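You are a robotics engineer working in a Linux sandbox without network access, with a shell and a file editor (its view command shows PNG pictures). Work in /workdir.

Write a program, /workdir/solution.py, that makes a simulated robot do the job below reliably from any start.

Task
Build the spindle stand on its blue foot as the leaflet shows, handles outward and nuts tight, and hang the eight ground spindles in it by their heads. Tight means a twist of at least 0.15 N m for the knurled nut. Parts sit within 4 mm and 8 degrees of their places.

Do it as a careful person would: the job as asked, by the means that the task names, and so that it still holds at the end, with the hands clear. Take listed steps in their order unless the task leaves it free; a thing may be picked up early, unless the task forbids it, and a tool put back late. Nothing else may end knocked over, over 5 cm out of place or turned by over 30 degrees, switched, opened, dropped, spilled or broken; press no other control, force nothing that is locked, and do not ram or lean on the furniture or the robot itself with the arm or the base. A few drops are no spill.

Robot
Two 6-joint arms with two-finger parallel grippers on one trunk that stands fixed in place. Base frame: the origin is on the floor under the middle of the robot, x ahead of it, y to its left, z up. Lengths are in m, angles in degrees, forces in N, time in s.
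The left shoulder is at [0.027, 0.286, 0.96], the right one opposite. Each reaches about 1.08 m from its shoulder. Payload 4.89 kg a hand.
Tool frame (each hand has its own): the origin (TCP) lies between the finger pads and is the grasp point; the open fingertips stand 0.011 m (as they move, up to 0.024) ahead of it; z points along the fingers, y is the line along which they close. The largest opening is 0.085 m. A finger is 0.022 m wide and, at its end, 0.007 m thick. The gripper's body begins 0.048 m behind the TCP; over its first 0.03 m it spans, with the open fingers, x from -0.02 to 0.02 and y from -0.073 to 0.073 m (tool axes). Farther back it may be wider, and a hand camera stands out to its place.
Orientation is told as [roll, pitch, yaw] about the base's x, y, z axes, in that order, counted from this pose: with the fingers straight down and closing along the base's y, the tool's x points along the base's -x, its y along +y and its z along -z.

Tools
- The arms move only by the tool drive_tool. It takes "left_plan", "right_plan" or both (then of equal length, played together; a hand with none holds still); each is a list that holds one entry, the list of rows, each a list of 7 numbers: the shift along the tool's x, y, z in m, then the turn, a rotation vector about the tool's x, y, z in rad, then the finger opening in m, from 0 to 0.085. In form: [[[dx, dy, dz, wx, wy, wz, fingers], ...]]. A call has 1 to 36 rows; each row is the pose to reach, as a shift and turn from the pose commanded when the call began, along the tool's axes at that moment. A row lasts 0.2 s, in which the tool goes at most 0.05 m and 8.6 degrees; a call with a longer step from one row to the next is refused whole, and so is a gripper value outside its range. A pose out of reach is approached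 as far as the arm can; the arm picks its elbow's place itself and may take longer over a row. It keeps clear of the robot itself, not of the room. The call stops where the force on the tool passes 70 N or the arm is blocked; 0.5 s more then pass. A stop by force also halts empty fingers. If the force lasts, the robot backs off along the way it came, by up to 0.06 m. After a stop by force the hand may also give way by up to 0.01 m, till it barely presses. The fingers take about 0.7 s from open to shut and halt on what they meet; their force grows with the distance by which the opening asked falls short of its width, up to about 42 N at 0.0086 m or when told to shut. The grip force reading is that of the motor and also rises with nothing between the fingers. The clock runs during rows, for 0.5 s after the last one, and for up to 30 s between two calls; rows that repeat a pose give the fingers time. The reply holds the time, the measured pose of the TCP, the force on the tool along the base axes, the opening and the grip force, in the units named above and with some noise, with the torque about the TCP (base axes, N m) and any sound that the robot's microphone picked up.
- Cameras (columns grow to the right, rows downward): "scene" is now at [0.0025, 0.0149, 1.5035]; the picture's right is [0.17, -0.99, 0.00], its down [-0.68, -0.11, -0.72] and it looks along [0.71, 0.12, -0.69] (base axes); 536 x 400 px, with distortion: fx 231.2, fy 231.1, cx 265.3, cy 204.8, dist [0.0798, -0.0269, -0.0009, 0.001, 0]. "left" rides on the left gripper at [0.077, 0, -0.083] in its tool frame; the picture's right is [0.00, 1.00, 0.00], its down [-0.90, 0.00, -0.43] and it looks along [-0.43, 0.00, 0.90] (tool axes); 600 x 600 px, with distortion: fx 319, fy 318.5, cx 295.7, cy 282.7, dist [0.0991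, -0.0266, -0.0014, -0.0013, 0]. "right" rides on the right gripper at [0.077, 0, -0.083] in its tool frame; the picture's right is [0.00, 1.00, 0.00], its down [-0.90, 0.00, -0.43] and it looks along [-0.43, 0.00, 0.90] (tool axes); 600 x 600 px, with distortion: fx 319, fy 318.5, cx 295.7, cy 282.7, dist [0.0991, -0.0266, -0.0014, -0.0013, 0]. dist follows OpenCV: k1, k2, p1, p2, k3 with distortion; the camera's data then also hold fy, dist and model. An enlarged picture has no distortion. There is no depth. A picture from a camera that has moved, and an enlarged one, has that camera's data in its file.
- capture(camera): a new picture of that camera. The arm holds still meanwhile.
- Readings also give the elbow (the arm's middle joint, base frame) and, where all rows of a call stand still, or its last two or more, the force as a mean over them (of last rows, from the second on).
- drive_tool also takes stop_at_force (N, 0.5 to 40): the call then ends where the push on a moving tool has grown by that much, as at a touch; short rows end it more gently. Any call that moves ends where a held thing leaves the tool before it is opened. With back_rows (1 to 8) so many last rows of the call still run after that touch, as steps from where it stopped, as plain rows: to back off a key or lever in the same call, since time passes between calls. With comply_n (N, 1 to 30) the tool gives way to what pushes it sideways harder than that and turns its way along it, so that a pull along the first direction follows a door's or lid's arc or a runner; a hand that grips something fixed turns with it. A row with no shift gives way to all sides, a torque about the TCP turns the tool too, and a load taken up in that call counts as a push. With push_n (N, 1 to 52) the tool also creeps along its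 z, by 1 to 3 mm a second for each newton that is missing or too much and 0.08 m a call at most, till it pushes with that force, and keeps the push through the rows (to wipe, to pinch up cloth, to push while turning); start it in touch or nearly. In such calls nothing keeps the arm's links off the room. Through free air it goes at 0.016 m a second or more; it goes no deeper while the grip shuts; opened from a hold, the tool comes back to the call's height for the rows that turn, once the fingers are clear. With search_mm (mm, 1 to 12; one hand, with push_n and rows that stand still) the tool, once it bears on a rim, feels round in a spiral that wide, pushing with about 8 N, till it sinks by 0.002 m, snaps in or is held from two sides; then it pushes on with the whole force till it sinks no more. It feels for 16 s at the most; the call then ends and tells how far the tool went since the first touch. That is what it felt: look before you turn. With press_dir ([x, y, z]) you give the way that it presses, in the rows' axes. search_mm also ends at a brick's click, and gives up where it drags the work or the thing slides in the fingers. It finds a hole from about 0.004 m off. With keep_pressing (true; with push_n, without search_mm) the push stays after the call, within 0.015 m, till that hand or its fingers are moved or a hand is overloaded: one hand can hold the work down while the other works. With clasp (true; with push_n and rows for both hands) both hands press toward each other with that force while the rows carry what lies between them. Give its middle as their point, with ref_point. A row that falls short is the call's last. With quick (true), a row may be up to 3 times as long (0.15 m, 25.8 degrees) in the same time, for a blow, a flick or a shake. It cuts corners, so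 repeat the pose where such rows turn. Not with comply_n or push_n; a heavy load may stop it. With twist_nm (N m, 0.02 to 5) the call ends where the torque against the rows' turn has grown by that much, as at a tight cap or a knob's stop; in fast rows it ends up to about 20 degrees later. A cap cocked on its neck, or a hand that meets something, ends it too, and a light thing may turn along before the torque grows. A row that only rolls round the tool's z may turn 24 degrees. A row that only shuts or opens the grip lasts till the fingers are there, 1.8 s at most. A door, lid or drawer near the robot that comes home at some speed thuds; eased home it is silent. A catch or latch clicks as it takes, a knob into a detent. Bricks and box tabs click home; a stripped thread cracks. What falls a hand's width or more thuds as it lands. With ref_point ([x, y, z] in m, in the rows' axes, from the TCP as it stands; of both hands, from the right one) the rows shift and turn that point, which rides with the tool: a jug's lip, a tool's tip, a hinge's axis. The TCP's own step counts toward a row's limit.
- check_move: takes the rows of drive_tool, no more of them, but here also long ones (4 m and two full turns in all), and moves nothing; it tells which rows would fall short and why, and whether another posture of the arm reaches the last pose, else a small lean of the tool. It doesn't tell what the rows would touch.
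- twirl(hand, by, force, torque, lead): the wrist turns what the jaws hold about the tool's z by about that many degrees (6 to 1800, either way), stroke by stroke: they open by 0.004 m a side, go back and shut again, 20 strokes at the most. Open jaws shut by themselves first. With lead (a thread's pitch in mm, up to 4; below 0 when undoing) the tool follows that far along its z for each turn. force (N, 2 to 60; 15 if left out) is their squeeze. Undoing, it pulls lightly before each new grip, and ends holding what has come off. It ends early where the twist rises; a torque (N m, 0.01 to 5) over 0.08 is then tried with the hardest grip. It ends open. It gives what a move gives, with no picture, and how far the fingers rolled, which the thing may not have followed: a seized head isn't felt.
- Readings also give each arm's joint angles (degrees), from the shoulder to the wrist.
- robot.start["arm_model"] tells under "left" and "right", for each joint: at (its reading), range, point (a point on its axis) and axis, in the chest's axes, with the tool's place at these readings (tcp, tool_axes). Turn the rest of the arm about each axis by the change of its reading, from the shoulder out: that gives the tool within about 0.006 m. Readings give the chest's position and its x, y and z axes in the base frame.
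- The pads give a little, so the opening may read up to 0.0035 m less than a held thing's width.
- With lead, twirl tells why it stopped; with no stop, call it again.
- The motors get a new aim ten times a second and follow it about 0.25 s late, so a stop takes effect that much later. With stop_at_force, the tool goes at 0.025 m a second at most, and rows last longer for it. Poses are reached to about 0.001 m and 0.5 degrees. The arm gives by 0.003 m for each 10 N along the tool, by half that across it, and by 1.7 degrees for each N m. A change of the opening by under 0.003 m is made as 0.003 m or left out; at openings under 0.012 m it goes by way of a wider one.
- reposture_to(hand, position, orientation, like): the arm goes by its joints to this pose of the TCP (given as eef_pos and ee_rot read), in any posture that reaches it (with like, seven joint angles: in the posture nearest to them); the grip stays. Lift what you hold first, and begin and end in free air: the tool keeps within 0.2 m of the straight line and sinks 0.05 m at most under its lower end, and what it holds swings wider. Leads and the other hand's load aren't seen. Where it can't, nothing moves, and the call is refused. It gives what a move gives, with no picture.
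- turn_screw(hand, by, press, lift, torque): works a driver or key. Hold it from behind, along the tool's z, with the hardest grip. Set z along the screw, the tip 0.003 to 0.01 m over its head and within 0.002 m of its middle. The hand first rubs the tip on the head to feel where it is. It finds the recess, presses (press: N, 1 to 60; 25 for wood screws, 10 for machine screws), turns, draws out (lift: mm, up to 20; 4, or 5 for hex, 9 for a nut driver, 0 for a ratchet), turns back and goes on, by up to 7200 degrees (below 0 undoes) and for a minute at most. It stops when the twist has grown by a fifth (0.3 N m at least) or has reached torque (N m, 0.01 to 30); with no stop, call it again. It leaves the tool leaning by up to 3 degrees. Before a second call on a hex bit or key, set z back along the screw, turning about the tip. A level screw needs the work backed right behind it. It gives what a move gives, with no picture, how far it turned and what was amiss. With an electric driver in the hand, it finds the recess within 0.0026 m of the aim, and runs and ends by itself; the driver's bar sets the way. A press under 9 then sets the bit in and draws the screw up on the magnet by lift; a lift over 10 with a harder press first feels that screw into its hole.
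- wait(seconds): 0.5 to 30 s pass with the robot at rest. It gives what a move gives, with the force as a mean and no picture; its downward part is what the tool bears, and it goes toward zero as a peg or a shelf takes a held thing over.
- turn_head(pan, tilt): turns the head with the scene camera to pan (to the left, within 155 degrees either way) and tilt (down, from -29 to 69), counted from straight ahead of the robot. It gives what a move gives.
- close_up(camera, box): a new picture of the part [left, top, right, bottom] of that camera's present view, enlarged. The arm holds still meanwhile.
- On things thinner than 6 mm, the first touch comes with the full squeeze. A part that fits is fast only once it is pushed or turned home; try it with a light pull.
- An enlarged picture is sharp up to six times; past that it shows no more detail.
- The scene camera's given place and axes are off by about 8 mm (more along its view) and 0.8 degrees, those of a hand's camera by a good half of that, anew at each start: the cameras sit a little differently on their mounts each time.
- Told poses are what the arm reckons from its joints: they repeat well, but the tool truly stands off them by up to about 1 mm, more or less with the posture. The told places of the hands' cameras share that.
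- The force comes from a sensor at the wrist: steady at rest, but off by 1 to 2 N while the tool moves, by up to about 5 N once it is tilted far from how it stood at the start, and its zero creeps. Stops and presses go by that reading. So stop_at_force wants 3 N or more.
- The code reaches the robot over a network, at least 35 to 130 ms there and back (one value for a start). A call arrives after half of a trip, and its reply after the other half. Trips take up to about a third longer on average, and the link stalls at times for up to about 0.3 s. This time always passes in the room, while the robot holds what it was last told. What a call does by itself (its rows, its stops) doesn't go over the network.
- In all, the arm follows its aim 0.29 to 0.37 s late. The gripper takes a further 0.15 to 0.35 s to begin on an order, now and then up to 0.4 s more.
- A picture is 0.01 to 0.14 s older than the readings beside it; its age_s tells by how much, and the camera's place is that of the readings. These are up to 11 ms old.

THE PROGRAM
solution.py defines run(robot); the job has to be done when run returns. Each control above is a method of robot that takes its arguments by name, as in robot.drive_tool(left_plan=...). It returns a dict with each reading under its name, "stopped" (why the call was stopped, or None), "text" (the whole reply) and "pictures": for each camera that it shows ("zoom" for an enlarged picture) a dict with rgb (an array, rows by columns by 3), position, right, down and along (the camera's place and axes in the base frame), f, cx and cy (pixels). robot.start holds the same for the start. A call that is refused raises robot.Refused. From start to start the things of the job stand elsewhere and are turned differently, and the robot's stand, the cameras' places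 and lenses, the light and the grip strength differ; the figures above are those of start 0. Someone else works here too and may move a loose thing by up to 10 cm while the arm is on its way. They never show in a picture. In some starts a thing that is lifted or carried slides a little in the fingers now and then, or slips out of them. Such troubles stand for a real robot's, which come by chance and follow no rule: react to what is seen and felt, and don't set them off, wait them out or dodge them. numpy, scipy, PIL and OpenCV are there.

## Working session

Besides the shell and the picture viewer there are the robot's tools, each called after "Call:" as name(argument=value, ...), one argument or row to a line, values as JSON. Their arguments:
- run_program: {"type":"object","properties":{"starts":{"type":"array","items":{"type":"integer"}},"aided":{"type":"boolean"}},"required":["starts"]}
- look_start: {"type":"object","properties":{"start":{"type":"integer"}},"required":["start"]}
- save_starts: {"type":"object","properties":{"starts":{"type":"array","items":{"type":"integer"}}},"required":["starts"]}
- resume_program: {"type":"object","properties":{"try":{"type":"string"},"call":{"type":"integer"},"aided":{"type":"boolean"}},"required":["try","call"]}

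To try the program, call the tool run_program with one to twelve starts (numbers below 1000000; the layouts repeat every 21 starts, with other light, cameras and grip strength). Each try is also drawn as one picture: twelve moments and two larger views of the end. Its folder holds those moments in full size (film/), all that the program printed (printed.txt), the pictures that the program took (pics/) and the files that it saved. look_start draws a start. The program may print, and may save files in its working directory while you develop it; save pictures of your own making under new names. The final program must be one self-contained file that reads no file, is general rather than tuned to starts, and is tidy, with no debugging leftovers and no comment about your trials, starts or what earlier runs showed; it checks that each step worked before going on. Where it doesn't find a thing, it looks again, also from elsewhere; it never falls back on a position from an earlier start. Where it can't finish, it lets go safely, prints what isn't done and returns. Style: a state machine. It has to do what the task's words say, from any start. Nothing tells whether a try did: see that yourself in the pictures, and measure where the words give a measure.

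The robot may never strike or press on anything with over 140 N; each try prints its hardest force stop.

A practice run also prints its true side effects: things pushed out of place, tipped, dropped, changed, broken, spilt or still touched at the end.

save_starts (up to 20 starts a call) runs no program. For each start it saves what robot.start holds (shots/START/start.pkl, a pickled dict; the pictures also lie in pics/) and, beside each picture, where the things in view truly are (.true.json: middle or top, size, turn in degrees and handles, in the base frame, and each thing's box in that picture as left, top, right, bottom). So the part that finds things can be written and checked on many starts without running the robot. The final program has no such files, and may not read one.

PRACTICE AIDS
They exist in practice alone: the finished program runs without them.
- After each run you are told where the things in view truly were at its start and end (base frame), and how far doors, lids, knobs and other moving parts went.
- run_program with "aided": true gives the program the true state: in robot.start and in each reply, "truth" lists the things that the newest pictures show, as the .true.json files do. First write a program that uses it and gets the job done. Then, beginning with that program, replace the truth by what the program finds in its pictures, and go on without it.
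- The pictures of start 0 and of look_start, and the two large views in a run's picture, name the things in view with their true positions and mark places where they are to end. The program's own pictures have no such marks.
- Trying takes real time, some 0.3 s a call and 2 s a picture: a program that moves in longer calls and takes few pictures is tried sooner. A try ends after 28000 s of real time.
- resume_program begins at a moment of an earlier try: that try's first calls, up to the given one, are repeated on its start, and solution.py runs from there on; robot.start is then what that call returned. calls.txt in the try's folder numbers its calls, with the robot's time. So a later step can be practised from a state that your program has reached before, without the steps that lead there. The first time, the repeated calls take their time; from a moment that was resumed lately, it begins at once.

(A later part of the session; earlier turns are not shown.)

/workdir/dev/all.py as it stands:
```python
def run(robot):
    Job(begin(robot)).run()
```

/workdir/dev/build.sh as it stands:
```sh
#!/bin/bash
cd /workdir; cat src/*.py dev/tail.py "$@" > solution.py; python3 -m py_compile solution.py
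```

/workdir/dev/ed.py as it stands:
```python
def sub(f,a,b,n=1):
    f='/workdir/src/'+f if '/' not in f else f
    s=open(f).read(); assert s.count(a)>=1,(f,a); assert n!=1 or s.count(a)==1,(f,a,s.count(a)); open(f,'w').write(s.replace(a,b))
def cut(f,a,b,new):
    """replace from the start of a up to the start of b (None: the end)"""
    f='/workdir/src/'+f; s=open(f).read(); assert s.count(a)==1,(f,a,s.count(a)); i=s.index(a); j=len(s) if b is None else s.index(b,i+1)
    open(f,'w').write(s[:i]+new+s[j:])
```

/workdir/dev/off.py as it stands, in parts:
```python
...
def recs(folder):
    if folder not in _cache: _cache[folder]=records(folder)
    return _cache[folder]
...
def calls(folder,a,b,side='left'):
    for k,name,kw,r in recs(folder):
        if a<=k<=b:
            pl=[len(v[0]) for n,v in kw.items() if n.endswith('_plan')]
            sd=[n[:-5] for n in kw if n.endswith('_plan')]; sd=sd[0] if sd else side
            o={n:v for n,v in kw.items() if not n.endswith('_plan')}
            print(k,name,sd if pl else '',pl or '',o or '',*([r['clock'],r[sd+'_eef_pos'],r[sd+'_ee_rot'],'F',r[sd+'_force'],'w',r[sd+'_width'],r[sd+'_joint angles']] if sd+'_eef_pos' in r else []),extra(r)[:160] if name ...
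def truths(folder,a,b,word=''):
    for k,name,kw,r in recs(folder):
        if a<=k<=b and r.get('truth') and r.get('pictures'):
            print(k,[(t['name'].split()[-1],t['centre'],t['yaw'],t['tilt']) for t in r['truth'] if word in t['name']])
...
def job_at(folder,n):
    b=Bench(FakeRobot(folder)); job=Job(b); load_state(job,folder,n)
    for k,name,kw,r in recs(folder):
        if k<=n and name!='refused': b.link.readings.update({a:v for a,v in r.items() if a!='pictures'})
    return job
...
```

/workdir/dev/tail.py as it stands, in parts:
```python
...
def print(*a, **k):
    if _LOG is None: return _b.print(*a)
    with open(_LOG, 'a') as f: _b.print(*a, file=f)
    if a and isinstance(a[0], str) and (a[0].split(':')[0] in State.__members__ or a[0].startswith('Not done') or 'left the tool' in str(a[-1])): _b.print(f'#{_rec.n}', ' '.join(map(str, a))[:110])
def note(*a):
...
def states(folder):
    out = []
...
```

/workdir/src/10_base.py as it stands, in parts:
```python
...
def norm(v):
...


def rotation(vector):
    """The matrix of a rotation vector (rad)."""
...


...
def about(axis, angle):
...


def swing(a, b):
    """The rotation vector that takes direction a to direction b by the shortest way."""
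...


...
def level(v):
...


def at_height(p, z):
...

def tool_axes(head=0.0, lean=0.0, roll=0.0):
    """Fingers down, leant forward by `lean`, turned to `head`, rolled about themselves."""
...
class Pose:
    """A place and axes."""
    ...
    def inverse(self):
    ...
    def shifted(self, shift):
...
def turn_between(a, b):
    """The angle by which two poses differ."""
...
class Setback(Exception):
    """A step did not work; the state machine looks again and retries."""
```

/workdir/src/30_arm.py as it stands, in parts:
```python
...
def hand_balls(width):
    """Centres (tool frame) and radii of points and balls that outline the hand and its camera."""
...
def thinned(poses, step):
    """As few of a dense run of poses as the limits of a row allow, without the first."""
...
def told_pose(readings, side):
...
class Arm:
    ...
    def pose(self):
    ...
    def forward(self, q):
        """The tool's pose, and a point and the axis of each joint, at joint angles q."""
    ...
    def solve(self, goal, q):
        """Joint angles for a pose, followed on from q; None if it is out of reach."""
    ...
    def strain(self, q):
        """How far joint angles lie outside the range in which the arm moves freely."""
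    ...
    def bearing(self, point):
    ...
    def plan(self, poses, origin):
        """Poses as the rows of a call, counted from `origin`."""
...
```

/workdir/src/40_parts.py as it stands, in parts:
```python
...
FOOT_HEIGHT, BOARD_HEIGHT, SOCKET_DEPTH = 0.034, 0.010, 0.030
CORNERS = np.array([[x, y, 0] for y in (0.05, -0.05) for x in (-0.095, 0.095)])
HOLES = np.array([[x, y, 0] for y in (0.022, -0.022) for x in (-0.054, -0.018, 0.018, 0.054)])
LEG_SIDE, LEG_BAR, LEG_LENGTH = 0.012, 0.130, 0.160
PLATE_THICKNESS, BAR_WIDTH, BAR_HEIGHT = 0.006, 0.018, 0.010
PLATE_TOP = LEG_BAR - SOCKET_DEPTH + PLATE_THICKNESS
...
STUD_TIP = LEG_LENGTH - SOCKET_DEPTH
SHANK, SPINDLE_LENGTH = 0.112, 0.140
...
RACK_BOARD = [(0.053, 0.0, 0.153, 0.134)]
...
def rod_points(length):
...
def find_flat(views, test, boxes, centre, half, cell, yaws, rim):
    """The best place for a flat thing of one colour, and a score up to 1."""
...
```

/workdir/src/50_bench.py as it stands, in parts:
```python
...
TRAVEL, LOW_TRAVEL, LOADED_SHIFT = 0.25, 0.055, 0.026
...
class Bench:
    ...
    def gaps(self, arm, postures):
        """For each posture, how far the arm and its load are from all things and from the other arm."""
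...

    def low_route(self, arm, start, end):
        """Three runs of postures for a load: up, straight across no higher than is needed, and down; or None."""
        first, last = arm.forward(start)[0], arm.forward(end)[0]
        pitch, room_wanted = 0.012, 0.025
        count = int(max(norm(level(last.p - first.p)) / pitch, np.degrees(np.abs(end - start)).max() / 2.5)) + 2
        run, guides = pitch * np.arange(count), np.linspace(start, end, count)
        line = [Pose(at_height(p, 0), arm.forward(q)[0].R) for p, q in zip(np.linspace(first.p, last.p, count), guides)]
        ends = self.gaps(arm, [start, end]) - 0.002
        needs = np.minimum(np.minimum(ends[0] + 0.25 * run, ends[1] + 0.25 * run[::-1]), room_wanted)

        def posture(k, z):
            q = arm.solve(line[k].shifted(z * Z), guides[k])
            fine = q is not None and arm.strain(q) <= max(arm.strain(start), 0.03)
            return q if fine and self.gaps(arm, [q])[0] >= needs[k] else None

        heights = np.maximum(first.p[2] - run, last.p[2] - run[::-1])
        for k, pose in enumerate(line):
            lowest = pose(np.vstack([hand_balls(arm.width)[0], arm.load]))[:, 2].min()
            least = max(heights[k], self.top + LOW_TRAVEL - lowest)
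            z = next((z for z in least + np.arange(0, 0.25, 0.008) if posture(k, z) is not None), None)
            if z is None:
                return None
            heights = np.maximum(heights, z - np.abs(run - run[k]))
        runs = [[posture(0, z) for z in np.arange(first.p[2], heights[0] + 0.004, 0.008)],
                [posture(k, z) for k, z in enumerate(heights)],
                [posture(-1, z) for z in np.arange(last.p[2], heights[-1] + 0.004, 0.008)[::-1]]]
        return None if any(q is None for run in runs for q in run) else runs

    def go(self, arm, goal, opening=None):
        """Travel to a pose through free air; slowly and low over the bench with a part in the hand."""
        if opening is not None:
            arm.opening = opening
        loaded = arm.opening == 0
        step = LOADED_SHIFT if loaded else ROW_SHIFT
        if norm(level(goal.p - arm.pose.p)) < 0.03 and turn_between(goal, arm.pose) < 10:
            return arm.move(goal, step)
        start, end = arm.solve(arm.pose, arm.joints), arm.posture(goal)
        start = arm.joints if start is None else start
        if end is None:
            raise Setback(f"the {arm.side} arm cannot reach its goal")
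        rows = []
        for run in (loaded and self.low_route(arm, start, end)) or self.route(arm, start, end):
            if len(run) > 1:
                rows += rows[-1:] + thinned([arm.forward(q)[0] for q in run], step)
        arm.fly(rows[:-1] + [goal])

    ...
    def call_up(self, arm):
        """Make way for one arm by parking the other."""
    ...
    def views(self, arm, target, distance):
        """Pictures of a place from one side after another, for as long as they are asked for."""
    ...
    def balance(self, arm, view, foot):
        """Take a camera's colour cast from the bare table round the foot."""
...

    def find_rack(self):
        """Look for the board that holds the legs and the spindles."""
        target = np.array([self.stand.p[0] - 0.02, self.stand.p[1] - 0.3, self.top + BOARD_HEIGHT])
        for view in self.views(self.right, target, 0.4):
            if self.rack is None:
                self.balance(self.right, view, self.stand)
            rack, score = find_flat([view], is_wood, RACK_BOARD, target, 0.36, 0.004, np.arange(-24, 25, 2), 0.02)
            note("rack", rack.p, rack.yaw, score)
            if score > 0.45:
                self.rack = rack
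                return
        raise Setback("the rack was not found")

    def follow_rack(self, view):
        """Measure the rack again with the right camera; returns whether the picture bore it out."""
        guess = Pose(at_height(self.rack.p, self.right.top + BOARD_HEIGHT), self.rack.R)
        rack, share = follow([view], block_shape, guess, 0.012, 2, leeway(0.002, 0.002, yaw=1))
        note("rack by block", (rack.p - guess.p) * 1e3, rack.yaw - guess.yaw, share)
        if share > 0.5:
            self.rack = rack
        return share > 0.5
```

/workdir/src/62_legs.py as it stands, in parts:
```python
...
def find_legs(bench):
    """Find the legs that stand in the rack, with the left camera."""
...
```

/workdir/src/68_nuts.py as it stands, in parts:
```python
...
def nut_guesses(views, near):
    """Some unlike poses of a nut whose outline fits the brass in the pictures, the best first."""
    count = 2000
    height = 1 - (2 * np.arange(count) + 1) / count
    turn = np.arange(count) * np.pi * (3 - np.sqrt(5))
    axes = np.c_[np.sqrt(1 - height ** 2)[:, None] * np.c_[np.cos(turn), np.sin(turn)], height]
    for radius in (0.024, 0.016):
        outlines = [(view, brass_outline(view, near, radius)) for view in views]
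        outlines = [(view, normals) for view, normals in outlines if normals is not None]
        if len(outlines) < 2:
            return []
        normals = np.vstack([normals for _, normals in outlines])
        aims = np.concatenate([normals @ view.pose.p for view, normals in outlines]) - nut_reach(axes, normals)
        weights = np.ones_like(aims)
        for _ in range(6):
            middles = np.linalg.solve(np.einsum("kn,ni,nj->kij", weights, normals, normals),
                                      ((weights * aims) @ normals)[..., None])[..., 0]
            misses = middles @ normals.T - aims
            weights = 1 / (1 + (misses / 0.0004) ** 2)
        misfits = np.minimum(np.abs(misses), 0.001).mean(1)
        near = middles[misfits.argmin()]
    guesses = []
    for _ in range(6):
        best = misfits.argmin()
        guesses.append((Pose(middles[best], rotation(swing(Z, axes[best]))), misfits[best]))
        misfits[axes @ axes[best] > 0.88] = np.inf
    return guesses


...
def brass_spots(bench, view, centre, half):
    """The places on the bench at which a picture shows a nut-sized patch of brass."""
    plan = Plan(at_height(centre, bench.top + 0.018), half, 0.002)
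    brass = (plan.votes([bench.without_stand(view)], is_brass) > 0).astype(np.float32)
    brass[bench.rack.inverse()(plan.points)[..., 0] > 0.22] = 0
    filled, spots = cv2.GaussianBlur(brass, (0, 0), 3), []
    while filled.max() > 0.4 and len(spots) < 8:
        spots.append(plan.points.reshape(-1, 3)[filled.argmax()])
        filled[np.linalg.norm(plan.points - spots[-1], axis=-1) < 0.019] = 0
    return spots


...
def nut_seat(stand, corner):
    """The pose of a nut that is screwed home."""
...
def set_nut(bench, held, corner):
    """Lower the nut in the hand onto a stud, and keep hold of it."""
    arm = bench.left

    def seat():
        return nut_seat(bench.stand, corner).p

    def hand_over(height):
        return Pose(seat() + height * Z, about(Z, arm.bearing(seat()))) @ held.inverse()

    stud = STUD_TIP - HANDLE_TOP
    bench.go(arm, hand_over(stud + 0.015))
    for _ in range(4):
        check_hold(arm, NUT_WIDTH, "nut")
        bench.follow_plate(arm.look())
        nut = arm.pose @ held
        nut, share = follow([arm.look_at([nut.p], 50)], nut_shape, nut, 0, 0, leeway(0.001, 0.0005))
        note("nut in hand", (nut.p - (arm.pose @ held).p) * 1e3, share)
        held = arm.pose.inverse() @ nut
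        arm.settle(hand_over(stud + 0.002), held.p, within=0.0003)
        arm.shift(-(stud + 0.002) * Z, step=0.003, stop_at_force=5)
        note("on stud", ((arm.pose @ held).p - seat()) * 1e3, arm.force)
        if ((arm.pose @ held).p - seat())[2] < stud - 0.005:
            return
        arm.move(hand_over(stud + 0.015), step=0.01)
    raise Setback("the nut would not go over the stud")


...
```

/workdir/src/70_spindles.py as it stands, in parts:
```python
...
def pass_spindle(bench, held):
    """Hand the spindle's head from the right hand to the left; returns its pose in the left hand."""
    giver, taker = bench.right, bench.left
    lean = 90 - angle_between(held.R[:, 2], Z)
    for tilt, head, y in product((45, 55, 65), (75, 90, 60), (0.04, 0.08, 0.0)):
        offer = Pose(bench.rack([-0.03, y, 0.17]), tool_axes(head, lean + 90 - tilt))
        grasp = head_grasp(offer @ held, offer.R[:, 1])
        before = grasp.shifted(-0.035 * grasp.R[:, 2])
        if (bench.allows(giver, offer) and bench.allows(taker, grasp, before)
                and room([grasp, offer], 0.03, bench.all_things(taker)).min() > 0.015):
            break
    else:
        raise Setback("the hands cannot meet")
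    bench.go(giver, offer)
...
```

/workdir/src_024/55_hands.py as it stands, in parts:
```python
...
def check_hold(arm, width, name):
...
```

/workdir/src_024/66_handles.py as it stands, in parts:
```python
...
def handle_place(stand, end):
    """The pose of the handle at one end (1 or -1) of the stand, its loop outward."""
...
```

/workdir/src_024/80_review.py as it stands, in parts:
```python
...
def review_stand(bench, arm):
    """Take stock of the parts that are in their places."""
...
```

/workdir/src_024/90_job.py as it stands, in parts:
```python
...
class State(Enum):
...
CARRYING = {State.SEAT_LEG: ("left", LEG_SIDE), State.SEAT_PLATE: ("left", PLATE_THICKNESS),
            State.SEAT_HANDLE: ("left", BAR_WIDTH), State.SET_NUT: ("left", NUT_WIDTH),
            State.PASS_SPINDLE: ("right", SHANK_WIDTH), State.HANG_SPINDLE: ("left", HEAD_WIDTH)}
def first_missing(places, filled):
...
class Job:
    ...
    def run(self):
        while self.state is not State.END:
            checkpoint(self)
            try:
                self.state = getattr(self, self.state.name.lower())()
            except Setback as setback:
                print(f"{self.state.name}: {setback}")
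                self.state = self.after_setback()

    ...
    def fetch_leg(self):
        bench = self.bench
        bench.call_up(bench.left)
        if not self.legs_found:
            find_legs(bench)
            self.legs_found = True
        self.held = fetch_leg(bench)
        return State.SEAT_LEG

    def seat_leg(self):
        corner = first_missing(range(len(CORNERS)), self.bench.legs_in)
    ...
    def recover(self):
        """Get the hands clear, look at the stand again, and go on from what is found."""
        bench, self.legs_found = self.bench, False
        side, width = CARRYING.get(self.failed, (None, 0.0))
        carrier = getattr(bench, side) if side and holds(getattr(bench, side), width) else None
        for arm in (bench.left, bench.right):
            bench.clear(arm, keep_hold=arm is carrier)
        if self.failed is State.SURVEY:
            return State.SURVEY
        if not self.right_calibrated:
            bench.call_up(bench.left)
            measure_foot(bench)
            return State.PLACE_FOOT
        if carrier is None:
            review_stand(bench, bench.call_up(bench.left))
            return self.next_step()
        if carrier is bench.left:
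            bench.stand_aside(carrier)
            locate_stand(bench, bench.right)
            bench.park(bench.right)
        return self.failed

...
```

```bash
cd /workdir && python3 - <<'E'
exec(open('dev/off.py').read())
f='024_start40'
calls(f,224,245)
truths(f,224,250,'handle')
truths(f,224,226,'plate')
E
sed -n '/#225/,/#248/p' runs/024_start40/log.txt | cut -c1-200
```

```text
224 drive_tool left [25]  379.1 [0.7396, 0.1006, 0.9319] [0.2, 0.0, 0.1] F [0.5, -0.1, 0.4] w 0.0185 [14.9, 38.6, 0.0, 68.9, 107.5, 90.2, 15.1] 
225 capture   {'camera': 'left'} 
226 drive_tool left [3]  380.6 [0.7448, 0.1003, 0.9322] [0.5, -2.1, 0.1] F [0.6, -0.5, 0.4] w 0.0185 [15.2, 38.4, 0.0, 69.7, 110.0, 91.0, 15.3] 
227 drive_tool left [2]  381.7 [0.7449, 0.1003, 0.9323] [0.5, -2.1, 0.1] F [0.3, -0.3, 0.5] w 0.0185 [15.1, 38.4, 0.0, 69.7, 110.0, 91.0, 15.3] 
228 drive_tool left [2]  382.8 [0.7449, 0.0993, 0.932] [0.5, -2.1, 0.1] F [0.4, 0.4, -0.1] w 0.0185 [15.2, 38.5, 0.0, 69.6, 110.0, 91.0, 15.4] 
229 drive_tool left [2]  383.9 [0.7449, 0.0993, 0.932] [0.5, -2.1, 0.1] F [0.4, 0.5, -0.1] w 0.0185 [15.2, 38.5, 0.0, 69.6, 110.0, 91.0, 15.4] 
230 drive_tool left [8] {'stop_at_force': 6} 385.1 [0.7448, 0.0991, 0.9298] [0.5, -1.8, 0.1] F [0.4, 0.5, -0.1] w 0.0181 [15.2, 38.7, 0.0, 69.5, 109.9, 91.0, 15.3] stopped in row 3 (left hand): the force on the tool changed by as much as was asked; the commanded pose now lies on the row's line, as far along as the tool got
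231 drive_tool left [3]  386.4 [0.7449, 0.1002, 0.9329] [0.6, -2.3, 0.1] F [0.1, -0.1, 0.4] w 0.0181 [15.2, 38.3, 0.0, 69.9, 110.3, 91.2, 15.3] 
232 capture   {'camera': 'left'} 
233 drive_tool left [2]  387.6 [0.7468, 0.1002, 0.9328] [0.6, -2.3, 0.1] F [0.4, -0.4, -0.2] w 0.0181 [15.1, 38.5, 0.0, 69.5, 110.2, 91.1, 15.3] 
234 drive_tool left [8] {'stop_at_force': 6} 388.9 [0.7464, 0.1004, 0.9294] [0.6, -2.2, 0.1] F [0.8, 0.0, 0.9] w 0.0181 [15.1, 38.7, 0.0, 69.7, 110.4, 91.1, 15.3] stopped in row 3 (left hand): the force on the tool changed by as much as was asked; the commanded pose now lies on the row's line, as far along as the tool got
235 drive_tool left [3]  390.2 [0.7466, 0.0996, 0.9323] [0.1, -2.8, 0.1] F [1.9, 0.4, -0.1] w 0.0181 [15.1, 38.3, 0.0, 70.2, 111.2, 90.9, 15.3] 
236 capture   {'camera': 'left'} 
237 drive_tool left [3]  391.7 [0.7443, 0.1002, 0.9328] [0.3, -3.7, 0.1] F [1.2, -0.3, -0.3] w 0.0181 [15.2, 37.6, 0.0, 71.5, 112.6, 91.2, 15.3] 
238 drive_tool left [2]  392.8 [0.7456, 0.1003, 0.9325] [0.3, -3.7, 0.1] F [0.2, -0.3, -0.7] w 0.0181 [15.2, 37.8, 0.0, 71.3, 112.5, 91.2, 15.3] 
239 drive_tool left [2]  394.0 [0.7446, 0.1002, 0.9325] [0.3, -3.7, 0.1] F [0.5, -0.2, 0.0] w 0.0181 [15.2, 37.7, 0.0, 71.5, 112.6, 91.2, 15.3] 
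240 drive_tool left [8] {'stop_at_force': 6} 395.1 [0.7447, 0.1001, 0.9304] [0.3, -3.6, 0.1] F [0.7, -0.8, -0.2] w 0.0181 [15.2, 37.8, 0.0, 71.6, 112.7, 91.2, 15.3] stopped in row 3 (left hand): the force on the tool changed by as much as was asked; the commanded pose now lies on the row's line, as far along as the tool got
241 drive_tool left [3]  396.4 [0.7442, 0.1011, 0.9325] [0.3, -3.7, 0.1] F [0.5, -0.5, -0.4] w 0.0181 [15.2, 37.6, 0.0, 71.6, 112.7, 91.2, 15.3] 
242 capture   {'camera': 'left'} 
243 drive_tool left [2]  397.7 [0.7443, 0.0999, 0.9323] [0.3, -3.7, 0.1] F [0.6, 0.1, -0.2] w 0.0181 [15.2, 37.7, 0.0, 71.5, 112.6, 91.2, 15.3] 
244 drive_tool left [2]  398.8 [0.7434, 0.0998, 0.9323] [0.3, -3.7, 0.1] F [0.3, 0.1, -0.1] w 0.0181 [15.3, 37.6, 0.0, 71.7, 112.7, 91.2, 15.4] 
245 drive_tool left [8] {'stop_at_force': 6} 401.1 [0.7432, 0.0999, 0.9059] [0.3, -3.3, 0.1] F [-0.3, 0.0, 0.2] w 0.0181 [15.3, 39.0, 0.0, 73.2, 115.2, 91.2, 15.3] stopped in row 8 (left hand): the force on the tool changed by as much as was asked; the commanded pose now lies on the row's line, as far along as the tool got
225 [('handle', [0.8, 0.599, 0.754], -82.0, 0), ('handle', [0.738, 0.084, 0.912], -90.0, 4)]
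232 [('handle', [0.8, 0.599, 0.754], -82.0, 0), ('handle', [0.744, 0.084, 0.912], -90.0, 2)]
236 [('handle', [0.8, 0.599, 0.754], -82.0, 0), ('handle', [0.746, 0.083, 0.912], -90.0, 2)]
242 [('handle', [0.8, 0.599, 0.754], -82.0, 0), ('handle', [0.744, 0.084, 0.912], -90.0, 2)]
248 [('handle', [0.8, 0.599, 0.754], -82.0, 0), ('handle', [0.742, 0.084, 0.884], -90.0, 0)]
225 [('plate', [0.741, 0.194, 0.877], -90.0, 0)]
#225 stand by plate [ 0.6425 -0.2288  0.    ] 0.3857 0.9709
#225 handle in hand [-3.1822  1.1368  1.5135] 2.1544 0.8939
#230 lowered [-0.1448 -0.6934 26.531 ] [ 0.4  0.5 -0.1] [-0.07  0.06 -0.01]
#232 stand by plate [-0.1144  0.1789  0.    ] -0.0594 0.9612
#232 handle in hand [-2.0956 -0.0172 -0.3726] 0.2251 0.6866
#234 lowered [-0.3319  0.4352 25.7454] [0.8 0.  0.9] [0.01 0.16 0.01]
#236 stand by plate [0.3426 0.0505 0.    ] -0.0106 0.9714
#236 handle in hand [ 1.9898 -0.2298  0.3169] 0.8689 0.791
#240 lowered [-0.0229 -0.2184 26.971 ] [ 0.7 -0.8 -0.2] [0.12 0.12 0.02]
#242 stand by plate [-0.2641 -0.0087  0.    ] -0.0183 0.9806
#242 handle in hand [ 0.7468  0.2418 -0.5806] 0.4575 0.806
#245 lowered [-0.5588 -0.1679  1.8981] [-0.3  0.   0.2] [0.   0.   0.01]
#248 handle seated [ 0.3295 -0.0208 -0.1178] 0.8637 0.75
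```

```bash
cd /workdir && python3 - <<'E'
exec(open('dev/ed.py').read())
sub('66_handles.py','''    for _ in range(4):
        check_hold(arm, BAR_WIDTH''','''    for _ in range(6):
        check_hold(arm, BAR_WIDTH''')
sub('90_job.py','''            except Setback as setback:
''','''            except Exception as setback:
                note(setback if isinstance(setback, Setback) else __import__("traceback").format_exc())
''')
sub('90_job.py','''            find_legs(bench)
            self.legs_found = True
        self.held = fetch_leg(bench)
''','''            find_legs(bench)
        if not bench.standing_legs:
            raise Setback("no leg was found")
        self.held = fetch_leg(bench)
        self.legs_found = bool(bench.standing_legs)
''')
sub('90_job.py','''        if carrier is None:
            review_stand(bench, bench.call_up(bench.left))
''','''        if carrier is None:
            bench.call_up(bench.right)
            bench.find_rack()
            review_stand(bench, bench.call_up(bench.left))
''')
cut('50_bench.py','    def find_rack(self):','    def follow_rack','''    def find_rack(self):
        """Look for the board that holds the legs and the spindles; a finer measurement stays if it agrees."""
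        target = at_height(self.stand.p - [0.02, 0.3, 0] if self.rack is None else self.rack.p, self.top + BOARD_HEIGHT)
        for view in self.views(self.right, target, 0.4):
            if self.rack is None:
                self.balance(self.right, view, self.stand)
            rack, score = find_flat([view], is_wood, RACK_BOARD, target, 0.36, 0.004, np.arange(-30, 31, 2), 0.02)
            note("rack", rack.p, rack.yaw, score)
            if score > 0.45:
                if self.rack is None or norm(rack.p - self.rack.p) > 0.012 or turn_between(rack, self.rack) > 4:
                    self.rack = rack
                return
        raise Setback("the rack was not found")

''')
sub('68_nuts.py','''    brass[bench.rack.inverse()(plan.points)[..., 0] > 0.22] = 0
    filled, spots = cv2.GaussianBlur(brass, (0, 0), 3), []
''','''    filled, spots = cv2.GaussianBlur(brass, (0, 0), 3), []
    off_table = np.abs(plan.points[..., 0] - bench.rack.p[0]) > 0.22
    filled[off_table | (cv2.dilate(cv2.blur(brass, (25, 25)), np.ones((15, 15))) > 0.6)] = 0
''')
sub('70_spindles.py','bench.rack([-0.03, y, 0.17])','bench.rack([x, y, 0.17])')
sub('70_spindles.py','for tilt, head, y in product((45, 55, 65), (75, 90, 60), (0.04, 0.08, 0.0)):','for x, tilt, head, y in product((0.04, 0.005, -0.03), (45, 55, 65), (75, 90, 60), (0.04, 0.08, 0.0)):')
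E
python3 - <<'E'
exec(open('/workdir/dev/off.py').read())
# offline check of the low route on recorded carries
for f in ['024_start30','024_start39','024_start35']:
    st=states(f)
    for (n,d),(n2,_) in zip(st,st[1:]):
        s=d['job']['state'][1]
        if s not in ('SEAT_LEG','SEAT_PLATE','SEAT_HANDLE','SET_NUT','PASS_SPINDLE','HANG_SPINDLE'): continue
        job=job_at(f,n); b=job.bench; side,w=CARRYING[job.state]; arm=getattr(b,side); arm.opening=0
        if s=='SEAT_LEG': arm.load=job.held(rod_points(LEG_LENGTH))
        if 'SPINDLE' in s: arm.load=job.held(rod_points(SPINDLE_LENGTH))
        if s=='SEAT_PLATE': arm.load=job.held(np.array(list(product(np.linspace(-0.105, 0.105, 7), (-0.06, 0.0, 0.06), (-0.003,)))))
        if s=='SEAT_HANDLE': arm.load=job.held(np.array(list(product((0.0, 0.033), np.linspace(-0.058, 0.058, 5), (-0.005,)))))
        goal=None
        for k,name,kw,r in recs(f):
            if n<k<=n2 and name=='drive_tool' and side+'_plan' in kw: 
                last=r; goal=told_pose(r,side)
                if len(kw[side+'_plan'][0])<36: break
            elif goal is None and n<k<=n2 and name!='refused': b.link.readings.update({a:v for a,v in r.items() if a!='pictures'})
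        t=time.time(); start=arm.solve(arm.pose,arm.joints); end=arm.posture(goal)
        runs=b.low_route(arm,start,end) if end is not None else 'noend'
        if isinstance(runs,list):
            zs=[arm.forward(q)[0].p[2] for run in runs for q in run]
            print(f,n,s,[len(r) for r in runs],'z',round(zs[0],3),round(np.mean(zs),3),round(max(zs),3),round(zs[-1],3),'t',round(time.time()-t,2))
        else: print(f,n,s,runs,arm.pose.p,goal.p)
E
```

```text
024_start30 82 SEAT_LEG [2, 27, 1] z 0.865 0.875 0.918 0.918 t 0.11
024_start30 107 SEAT_LEG [2, 30, 1] z 0.866 0.881 0.919 0.919 t 0.15
024_start30 132 SEAT_LEG [2, 37, 1] z 0.865 0.878 0.919 0.919 t 0.17
024_start30 160 SEAT_LEG [2, 29, 1] z 0.864 0.882 0.917 0.917 t 0.15
024_start30 187 SEAT_PLATE [1, 29, 1] z 0.874 0.931 0.964 0.913 t 0.18
024_start30 248 SEAT_HANDLE None [0.6901 0.4432 0.806 ] [0.7386 0.053  0.9927]
024_start30 278 SEAT_HANDLE None [0.7324 0.3906 0.8025] [0.7339 0.2447 0.9941]
024_start30 335 SET_NUT [6, 32, 1] z 0.808 0.922 0.961 0.948 t 0.23
024_start30 369 SET_NUT [2, 20, 1] z 0.807 0.894 0.961 0.946 t 0.14
024_start30 453 SET_NUT [6, 31, 1] z 0.808 0.922 0.961 0.946 t 0.22
024_start30 520 SET_NUT [2, 20, 1] z 0.807 0.9 0.961 0.945 t 0.14
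024_start30 547 PASS_SPINDLE [1, 34, 1] z 0.827 0.844 0.918 0.918 t 0.17
024_start30 558 HANG_SPINDLE [1, 23, 1] z 0.963 1.039 1.087 1.07 t 0.17
024_start30 581 PASS_SPINDLE [1, 33, 1] z 0.826 0.845 0.918 0.918 t 0.17
024_start30 592 HANG_SPINDLE [1, 20, 1] z 0.966 1.036 1.086 1.071 t 0.15
024_start30 615 PASS_SPINDLE [1, 32, 1] z 0.826 0.845 0.919 0.919 t 0.16
024_start30 626 HANG_SPINDLE [1, 20, 1] z 0.966 1.032 1.086 1.071 t 0.15
024_start30 652 PASS_SPINDLE [1, 31, 1] z 0.826 0.845 0.918 0.918 t 0.16
024_start30 665 HANG_SPINDLE [1, 19, 1] z 0.966 1.025 1.081 1.069 t 0.13
024_start30 689 PASS_SPINDLE [1, 30, 1] z 0.826 0.846 0.919 0.919 t 0.15
024_start30 702 HANG_SPINDLE [1, 23, 1] z 0.966 1.038 1.086 1.071 t 0.17
024_start30 725 PASS_SPINDLE [1, 29, 1] z 0.826 0.846 0.918 0.918 t 0.15
024_start30 736 HANG_SPINDLE [1, 20, 1] z 0.967 1.037 1.086 1.071 t 0.15
024_start30 755 PASS_SPINDLE [1, 28, 1] z 0.826 0.847 0.919 0.919 t 0.14
024_start30 768 HANG_SPINDLE [1, 19, 1] z 0.966 1.03 1.082 1.07 t 0.14
024_start30 792 PASS_SPINDLE [1, 28, 1] z 0.826 0.847 0.918 0.918 t 0.14
024_start30 804 HANG_SPINDLE [1, 19, 1] z 0.965 1.02 1.082 1.07 t 0.13
024_start39 79 SEAT_LEG [2, 30, 1] z 0.865 0.877 0.919 0.919 t 0.12
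024_start39 108 SEAT_LEG [2, 33, 1] z 0.865 0.88 0.918 0.918 t 0.16
024_start39 129 SEAT_LEG [2, 37, 1] z 0.866 0.878 0.918 0.918 t 0.16
024_start39 147 SEAT_LEG [2, 28, 1] z 0.865 0.879 0.92 0.92 t 0.12
024_start39 175 SEAT_PLATE [1, 30, 1] z 0.874 0.932 0.972 0.915 t 0.18
024_start39 209 SEAT_HANDLE None [0.7877 0.4027 0.8041] [0.7415 0.0304 0.934 ]
024_start39 233 SEAT_HANDLE [4, 49, 1] z 0.802 0.851 0.947 0.934 t 0.24
024_start35 84 SEAT_LEG [2, 37, 1] z 0.865 0.874 0.917 0.917 t 0.14
024_start35 110 SEAT_LEG [2, 41, 1] z 0.864 0.877 0.918 0.918 t 0.19
024_start35 149 SEAT_LEG [2, 37, 1] z 0.864 0.877 0.919 0.919 t 0.16
024_start35 178 SEAT_LEG [2, 27, 1] z 0.864 0.879 0.919 0.919 t 0.12Traceback (most recent call last):
  File "<stdin>", line 19, in <module>
  File "<string>", line 599, in posture
AttributeError: 'NoneType' object has no attribute 'R'
```

```bash
cd /workdir && python3 - <<'E'
exec(open('/workdir/dev/off.py').read())
for f in sorted(glob.glob('runs/024_*')):
    f=f[5:]
    st=states(f)
    for (n,d),(n2,_) in zip(st,st[1:]):
        s=d['job']['state'][1]
        if s not in ('SEAT_HANDLE','SET_NUT'): continue
        job=job_at(f,n); b=job.bench; arm=b.left; arm.opening=0
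        if s=='SEAT_HANDLE':
            arm.load=job.held(np.array(list(product((0.0, 0.033), np.linspace(-0.058, 0.058, 5), (-0.005,)))))
            goal=handle_place(b.stand,job.end).shifted(0.029*Z)@job.held.inverse()
        else:
            seat=nut_seat(b.stand,first_missing(range(4),b.nuts_on)).p
            goal=Pose(seat+0.029*Z,about(Z,arm.bearing(seat)))@job.held.inverse()
        t=time.time(); start=arm.solve(arm.pose,arm.joints); end=arm.posture(goal)
        runs=b.low_route(arm,start,end) if end is not None else 'noend'
        if isinstance(runs,list):
            zs=[arm.forward(q)[0].p[2] for run in runs for q in run]
            print(f,n,s,[len(r) for r in runs],'z',round(zs[0],3),round(np.mean(zs),3),round(max(zs),3),round(zs[-1],3),'t',round(time.time()-t,2))
        else: print(f,n,s,runs,arm.pose.p,goal.p,np.degrees(start),np.degrees(end))
E
```

```text
024_start30 248 SEAT_HANDLE None [0.6901 0.4432 0.806 ] [0.7346 0.0394 0.9328] [-11.3458  32.8495 102.4853 139.2506  97.782  154.4991] [ 19.4745  41.9525  63.0386 104.9924  90.0038  19.8153]
024_start30 278 SEAT_HANDLE None [0.7324 0.3906 0.8025] [0.733  0.2296 0.9328] [ -9.0142  37.6173  92.4366 130.0343  89.906  167.9817] [  4.7519  31.6433  80.4009 112.0455  90.0038   5.1157]
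024_start30 335 SET_NUT [6, 32, 1] z 0.808 0.922 0.961 0.947 t 0.24
024_start30 369 SET_NUT [2, 20, 1] z 0.807 0.894 0.961 0.947 t 0.15
024_start30 453 SET_NUT [6, 30, 1] z 0.808 0.921 0.961 0.947 t 0.23
024_start30 520 SET_NUT [2, 20, 1] z 0.807 0.9 0.961 0.946 t 0.15
024_start31 222 SEAT_HANDLE None [0.6278 0.4968 0.8043] [0.6522 0.046  0.9332] [ -20.9875   27.4125  110.2311  137.1079   90.4873 -148.3822] [ 21.2559  31.7596  80.0788 111.8398  89.9959  21.1328]
024_start31 250 SEAT_HANDLE None [0.6696 0.3692 0.8031] [0.6518 0.2362 0.9332] [ -7.8365  31.2074 104.0096 135.3393  90.0693 166.2678] [  4.7799  21.6228  95.6356 117.2598  89.9959   4.5548]
024_start31 286 SET_NUT [11, 27, 1] z 0.808 0.921 0.962 0.947 t 0.22
024_start31 346 SET_NUT [2, 20, 1] z 0.808 0.902 0.962 0.947 t 0.16
024_start31 391 SET_NUT [2, 38, 1] z 0.808 0.911 0.962 0.947 t 0.25
024_start31 425 SET_NUT [2, 31, 1] z 0.808 0.862 0.959 0.947 t 0.18
024_start33 212 SEAT_HANDLE None [0.6685 0.3888 0.8036] [0.6565 0.0405 0.9337] [  -9.4513   31.1386  103.9593  134.775    90.7574 -143.2394] [ 21.5548  32.6193  78.6694 111.2842  89.9967  20.8532]
024_start33 236 SEAT_HANDLE [3, 45, 1] z 0.803 0.855 0.951 0.934 t 0.25
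024_start33 271 SET_NUT [11, 27, 1] z 0.809 0.921 0.962 0.947 t 0.22
024_start33 308 SET_NUT [2, 23, 1] z 0.808 0.884 0.958 0.947 t 0.16
024_start33 342 SET_NUT [2, 42, 1] z 0.808 0.904 0.962 0.948 t 0.28
024_start33 404 SET_NUT [2, 26, 1] z 0.808 0.895 0.962 0.947 t 0.18
024_start34 206 SEAT_HANDLE None [0.7099 0.5679 0.8033] [0.7404 0.1568 0.933 ] [ -24.1408   37.0638   93.1424  129.7598   90.7259 -127.8344] [ 10.5657  35.629   73.8066 109.4369  89.9982  10.3636]
024_start34 234 SEAT_HANDLE None [0.7912 0.4728 0.8033] [0.7397 0.3474 0.933 ] [-14.5383  43.5266  81.7731 127.3325  90.3489 -94.2518] [ -5.2045  29.6269  83.5743 113.2025  89.9982  -5.1016]
024_start34 443 SET_NUT [4, 33, 1] z 0.807 0.923 0.961 0.947 t 0.24
024_start34 568 SET_NUT [2, 25, 1] z 0.808 0.893 0.961 0.947 t 0.18
024_start34 605 SET_NUT [2, 42, 1] z 0.807 0.903 0.961 0.947 t 0.26
024_start34 643 SET_NUT [3, 32, 1] z 0.798 0.859 0.959 0.947 t 0.18
024_start35 252 SEAT_HANDLE [3, 54, 1] z 0.802 0.927 0.965 0.933 t 0.35
024_start35 282 SEAT_HANDLE [3, 30, 1] z 0.805 0.854 0.942 0.933 t 0.17
024_start35 316 SET_NUT [13, 27, 1] z 0.807 0.921 0.961 0.946 t 0.23
024_start35 373 SET_NUT [6, 17, 1] z 0.807 0.899 0.961 0.947 t 0.14
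024_start35 413 SET_NUT [2, 38, 1] z 0.807 0.908 0.961 0.947 t 0.25
024_start35 451 SET_NUT [2, 28, 1] z 0.807 0.866 0.959 0.947 t 0.16
024_start36 244 SEAT_HANDLE [3, 46, 1] z 0.803 0.9 0.966 0.933 t 0.27
024_start36 270 SEAT_HANDLE None [0.7334 0.5047 0.8031] [0.7083 0.3639 0.9331] [-18.3215  38.2454  91.0441 129.1835  90.6333  61.2794] [ -6.9267  25.4822  89.9379 115.4246  90.0024   0.5227]
024_start36 331 SET_NUT [7, 32, 1] z 0.808 0.923 0.962 0.947 t 0.24
024_start36 391 SET_NUT [5, 18, 1] z 0.808 0.9 0.961 0.947 t 0.15
024_start36 430 SET_NUT [2, 37, 1] z 0.808 0.912 0.961 0.947 t 0.24
024_start36 467 SET_NUT [2, 29, 1] z 0.809 0.868 0.959 0.947 t 0.17
024_start38 220 SEAT_HANDLE None [0.6904 0.532  0.8036] [0.6764 0.0297 0.9327] [ -21.9134   34.2027   98.4527  132.5604   90.6278 -119.9143] [ 21.7492  35.618   73.8603 109.4805  89.9949  21.6185]
024_start38 246 SEAT_HANDLE None [0.6711 0.3446 0.8053] [0.6837 0.2199 0.9347] [ -7.5856  31.8185 101.6577 130.4671  84.936   68.928 ] [ 5.4568 33.2201 74.7879 93.0699 88.642   5.054 ]
024_start38 311 SET_NUT [9, 31, 1] z 0.798 0.919 0.961 0.946 t 0.24
024_start38 347 SET_NUT [2, 19, 1] z 0.808 0.896 0.961 0.946 t 0.15
024_start38 384 SET_NUT [2, 38, 1] z 0.808 0.91 0.961 0.947 t 0.25
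024_start38 445 SET_NUT [5, 15, 1] z 0.808 0.895 0.959 0.947 t 0.12
024_start39 209 SEAT_HANDLE None [0.7877 0.4027 0.8041] [0.7418 0.031  0.9333] [  -8.9445   43.8072   80.2726  123.4526   90.9133 -150.5417] [ 19.8754  43.4909  60.2569 103.7486  90.0047  19.8981]
024_start39 233 SEAT_HANDLE [4, 49, 1] z 0.802 0.852 0.947 0.933 t 0.25
024_start40 222 SEAT_HANDLE None [0.8526 0.4478 0.8037] [0.7409 0.1013 0.9337] [-11.5428  53.8698  59.8264 109.043   90.6211  83.6891] [ 14.8154  38.6566  68.5799 107.2436  90.0032  14.8162]
024_start40 266 SEAT_HANDLE None [0.7968 0.618  0.8035] [0.741  0.2913 0.9337] [-25.6946  47.673   73.0362 120.3928  88.3224 162.4004] [ -0.4424  30.8088  81.5783 112.3942  90.0032  -0.1442]
024_start40 302 SET_NUT None [0.6747 0.0124 0.7981] [0.7905 0.2922 0.947 ] [ 23.0524  45.1125  78.9563 123.9586  89.9241 -10.9448] [ -0.4841  36.6678  69.913  106.5879  90.0036 -10.4257]
```

```bash
cd /workdir && python3 - <<'E'
exec(open('/workdir/dev/off.py').read())
import inspect
src=open('src/50_bench.py').read(); a=src.index('    def low_route'); b_=src.index('    def go(')
code='\n'.join(l[4:] for l in src[a:b_].split('\n'))
code=code.replace("        if z is None:\n            return None","        if z is None:\n            print('no z',k,count,least,[ (lambda q:None if q is None else (round(arm.strain(q),2),round(self.gaps(arm,[q])[0],3)))(arm.solve(line[k].shifted(zz*Z),guides[k])) for zz in least+np.arange(0,0.25,0.04)],needs[k]); return None")
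code=code.replace("    return None if any","    print([[i for i,q in enumerate(r) if q is None] for r in runs],[len(r) for r in runs])\n    return None if any")
exec(code)
for f,n in [('024_start30',248),('024_start30',278),('024_start31',222),('024_start34',206),('024_start36',270),('024_start38',246),('024_start40',222),('024_start40',302)]:
        job=job_at(f,n); b=job.bench; arm=b.left; arm.opening=0
        if job.state is State.SEAT_HANDLE:
            arm.load=job.held(np.array(list(product((0.0, 0.033), np.linspace(-0.058, 0.058, 5), (-0.005,)))))
            goal=handle_place(b.stand,job.end).shifted(0.029*Z)@job.held.inverse()
        else:
            seat=nut_seat(b.stand,first_missing(range(4),b.nuts_on)).p
            goal=Pose(seat+0.029*Z,about(Z,arm.bearing(seat)))@job.held.inverse()
        start=arm.solve(arm.pose,arm.joints); end=arm.posture(goal)
        print(f,n,b.gaps(arm,[start,end])); low_route(b,arm,start,end)
E
```

```text
024_start30 248 [ 0.0412 -0.001 ]
[[], [17, 18], []] [3, 55, 1]
024_start30 278 [ 0.0377 -0.001 ]
[[], [23, 24, 25, 26, 27, 28], []] [3, 67, 1]
024_start31 222 [ 0.0389 -0.001 ]
[[], [24], []] [3, 69, 1]
024_start34 206 [ 0.038 -0.001]
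[[], [16], []] [3, 57, 1]
024_start36 270 [ 0.0214 -0.001 ]
[[], [10], []] [3, 26, 1]
024_start38 246 [ 0.026 -0.001]
[[], [7, 8], []] [8, 27, 1]
024_start40 222 [ 0.0353 -0.001 ]
[[], [6], []] [10, 32, 1]
024_start40 302 [0.0035 0.015 ]
[[1], [], []] [13, 27, 1]
```

```bash
cd /workdir && python3 - <<'E'
exec(open('dev/ed.py').read())
cut('50_bench.py','    def low_route(self','    def go(self','''    def low_route(self, arm, start, end):
        """Three runs of postures for a load: up, straight across no higher than is needed, and down; or None."""
        first, last = arm.forward(start)[0], arm.forward(end)[0]
        count = int(max(norm(level(last.p - first.p)) / 0.012, np.degrees(np.abs(end - start)).max() / 2.5)) + 2
        run, guides = 0.012 * np.arange(count), np.linspace(start, end, count)
        line = [Pose(level(p), arm.forward(q)[0].R) for p, q in zip(np.linspace(first.p, last.p, count), guides)]
        at_start, at_end = np.minimum(self.gaps(arm, [start, end]) - 0.002, 0.02)
        needs = np.minimum(np.minimum(at_start + 0.25 * run, 0.018 + 0.25 * run[::-1]), 0.025)

        def posture(k, z, need):
            q = arm.solve(line[k].shifted(z * Z), guides[k])
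            easy = q is not None and arm.strain(q) <= max(arm.strain(start), 0.03)
            return q if easy and self.gaps(arm, [q])[0] >= need else None

        outline = np.vstack([hand_balls(arm.width)[0], arm.load])
        heights = np.max([first.p[2] - run, last.p[2] - run[::-1],
                          [self.top + LOW_TRAVEL - pose(outline)[:, 2].min() for pose in line]], axis=0)
        for k in [*range(count), *reversed(range(count)), *range(count)]:
            z = next((z for z in heights[k] + np.arange(0, 0.25, 0.008) if posture(k, z, needs[k]) is not None), None)
            if z is None:
                return None
            heights = np.maximum(heights, z - np.abs(run - run[k]))
        runs = [[posture(0, z, at_start) for z in np.arange(first.p[2], heights[0] + 0.004, 0.008)],
                [posture(k, z, need) for k, (z, need) in enumerate(zip(heights, needs))],
                [posture(-1, z, at_end) for z in np.arange(last.p[2], heights[-1] + 0.004, 0.008)[::-1]]]
        return None if any(q is None for run in runs for q in run) else runs

''')
E
cat > dev/t_route.py <<'E'
exec(open('/workdir/dev/off.py').read())
bad=tot=0
for f in sorted(glob.glob('runs/024_*')):
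    f=f[5:]
    st=states(f)
    for (n,d),(n2,_) in zip(st,st[1:]):
        s=d['job']['state'][1]
        if s not in ('SEAT_HANDLE','SET_NUT','SEAT_LEG','SEAT_PLATE','HANG_SPINDLE'): continue
        job=job_at(f,n); b=job.bench; arm=b.left; arm.opening=0; held=job.held
        if s=='SEAT_HANDLE':
            arm.load=job.held(np.array(list(product((0.0, 0.033), np.linspace(-0.058, 0.058, 5), (-0.005,)))))
            goal=handle_place(b.stand,job.end).shifted(0.029*Z)@job.held.inverse()
        elif s=='SEAT_LEG':
            arm.load=held(rod_points(LEG_LENGTH)); socket=b.stand@Pose(CORNERS[first_missing(range(4),b.legs_in)])
            goal=max([socket @ Pose(0.07 * Z, about(Z, turn)) @ held.inverse() for turn in (0, 90, 180, 270)], key=lambda pose: pose.R[0, 2])
        elif s=='SEAT_PLATE':
            arm.load=job.held(np.array(list(product(np.linspace(-0.105, 0.105, 7), (-0.06, 0.0, 0.06), (-0.003,)))))
            goal=b.stand @ Pose((STUD_TIP + PLATE_THICKNESS + 0.008) * Z)@held.inverse()
        elif s=='HANG_SPINDLE':
            arm.load=held(rod_points(SPINDLE_LENGTH)); axes = tool_axes(b.stand.yaw + 90); axes = rotation(swing(axes @ held.R[:, 2], Z)) @ axes
            goal=Pose(b.stand(HOLES[first_missing(range(8),b.spindles_in)] + PLATE_TOP * Z) + 0.048 * Z - axes @ held.p, axes)
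        else:
            seat=nut_seat(b.stand,first_missing(range(4),b.nuts_on)).p
            goal=Pose(seat+0.029*Z,about(Z,arm.bearing(seat)))@job.held.inverse()
        t=time.time(); start=arm.solve(arm.pose,arm.joints); end=arm.posture(goal)
        runs=b.low_route(arm,start,end) if end is not None else 'noend'
        tot+=1
        if isinstance(runs,list):
            zs=[arm.forward(q)[0].p[2] for run in runs for q in run]
            rows=[]
            for run in runs:
                if len(run) > 1: rows += rows[-1:] + thinned([arm.forward(q)[0] for q in run], LOADED_SHIFT)
            rows=[arm.pose]+rows[:-1]+[goal]
            ms=max(norm(a.p-c.p) for a,c in zip(rows,rows[1:])); mt=max(turn_between(a,c) for a,c in zip(rows,rows[1:]))
            if f in('024_start30',) or ms>0.03 or mt>8.1: print(f,n,s,[len(r) for r in runs],'z',round(zs[0],3),round(np.mean(zs),3),round(max(zs),3),round(zs[-1],3),'t',round(time.time()-t,2),len(rows),round(ms,3),round(mt,1))
        else: bad+=1; print(f,n,s,runs,arm.pose.p,goal.p,b.gaps(arm,[start,end]))
print(bad,tot)
E
python3 dev/t_route.py
```

```text
024_start30 82 SEAT_LEG [2, 27, 1] z 0.865 0.876 0.918 0.918 t 0.2 18 0.024 6.7
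024_start30 107 SEAT_LEG [2, 30, 1] z 0.866 0.881 0.919 0.919 t 0.25 19 0.015 6.1
024_start30 132 SEAT_LEG [2, 37, 1] z 0.865 0.878 0.919 0.919 t 0.3 25 0.025 4.8
024_start30 160 SEAT_LEG [2, 29, 1] z 0.864 0.882 0.919 0.919 t 0.25 19 0.023 0.6
024_start30 187 SEAT_PLATE [1, 29, 3] z 0.874 0.934 0.964 0.914 t 0.29 21 0.025 2.1
024_start30 248 SEAT_HANDLE [3, 55, 4] z 0.806 0.928 0.968 0.933 t 0.54 37 0.027 6.1
024_start30 278 SEAT_HANDLE [3, 67, 4] z 0.803 0.92 0.965 0.933 t 0.66 38 0.025 5.4
024_start30 335 SET_NUT [6, 32, 2] z 0.808 0.924 0.961 0.947 t 0.35 27 0.024 3.2
024_start30 369 SET_NUT [2, 20, 2] z 0.807 0.898 0.961 0.947 t 0.22 21 0.024 1.6
024_start30 453 SET_NUT [6, 30, 2] z 0.808 0.922 0.961 0.947 t 0.33 25 0.025 1.5
024_start30 520 SET_NUT [2, 20, 2] z 0.807 0.903 0.961 0.946 t 0.22 18 0.025 5.6
024_start30 558 HANG_SPINDLE [1, 23, 2] z 0.963 1.042 1.087 1.07 t 0.26 19 0.024 4.3
024_start30 592 HANG_SPINDLE [1, 20, 2] z 0.966 1.039 1.086 1.071 t 0.23 17 0.025 5.0
024_start30 626 HANG_SPINDLE [1, 20, 2] z 0.966 1.035 1.086 1.07 t 0.23 17 0.025 5.0
024_start30 665 HANG_SPINDLE [1, 20, 2] z 0.966 1.025 1.086 1.07 t 0.22 17 0.025 7.6
024_start30 702 HANG_SPINDLE [1, 23, 2] z 0.966 1.041 1.086 1.071 t 0.25 19 0.025 4.4
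024_start30 736 HANG_SPINDLE [1, 20, 2] z 0.967 1.039 1.086 1.07 t 0.22 17 0.025 5.0
024_start30 768 HANG_SPINDLE [1, 19, 2] z 0.966 1.033 1.086 1.07 t 0.21 17 0.022 5.3
024_start30 804 HANG_SPINDLE [1, 20, 2] z 0.965 1.026 1.087 1.071 t 0.21 17 0.026 7.6
024_start40 302 SET_NUT None [0.6747 0.0124 0.7981] [0.7905 0.2922 0.947 ] [0.0035 0.015 ]
1 148
```

```bash
cd /workdir && dev/build.sh dev/all.py
```

```text
(no output)
```

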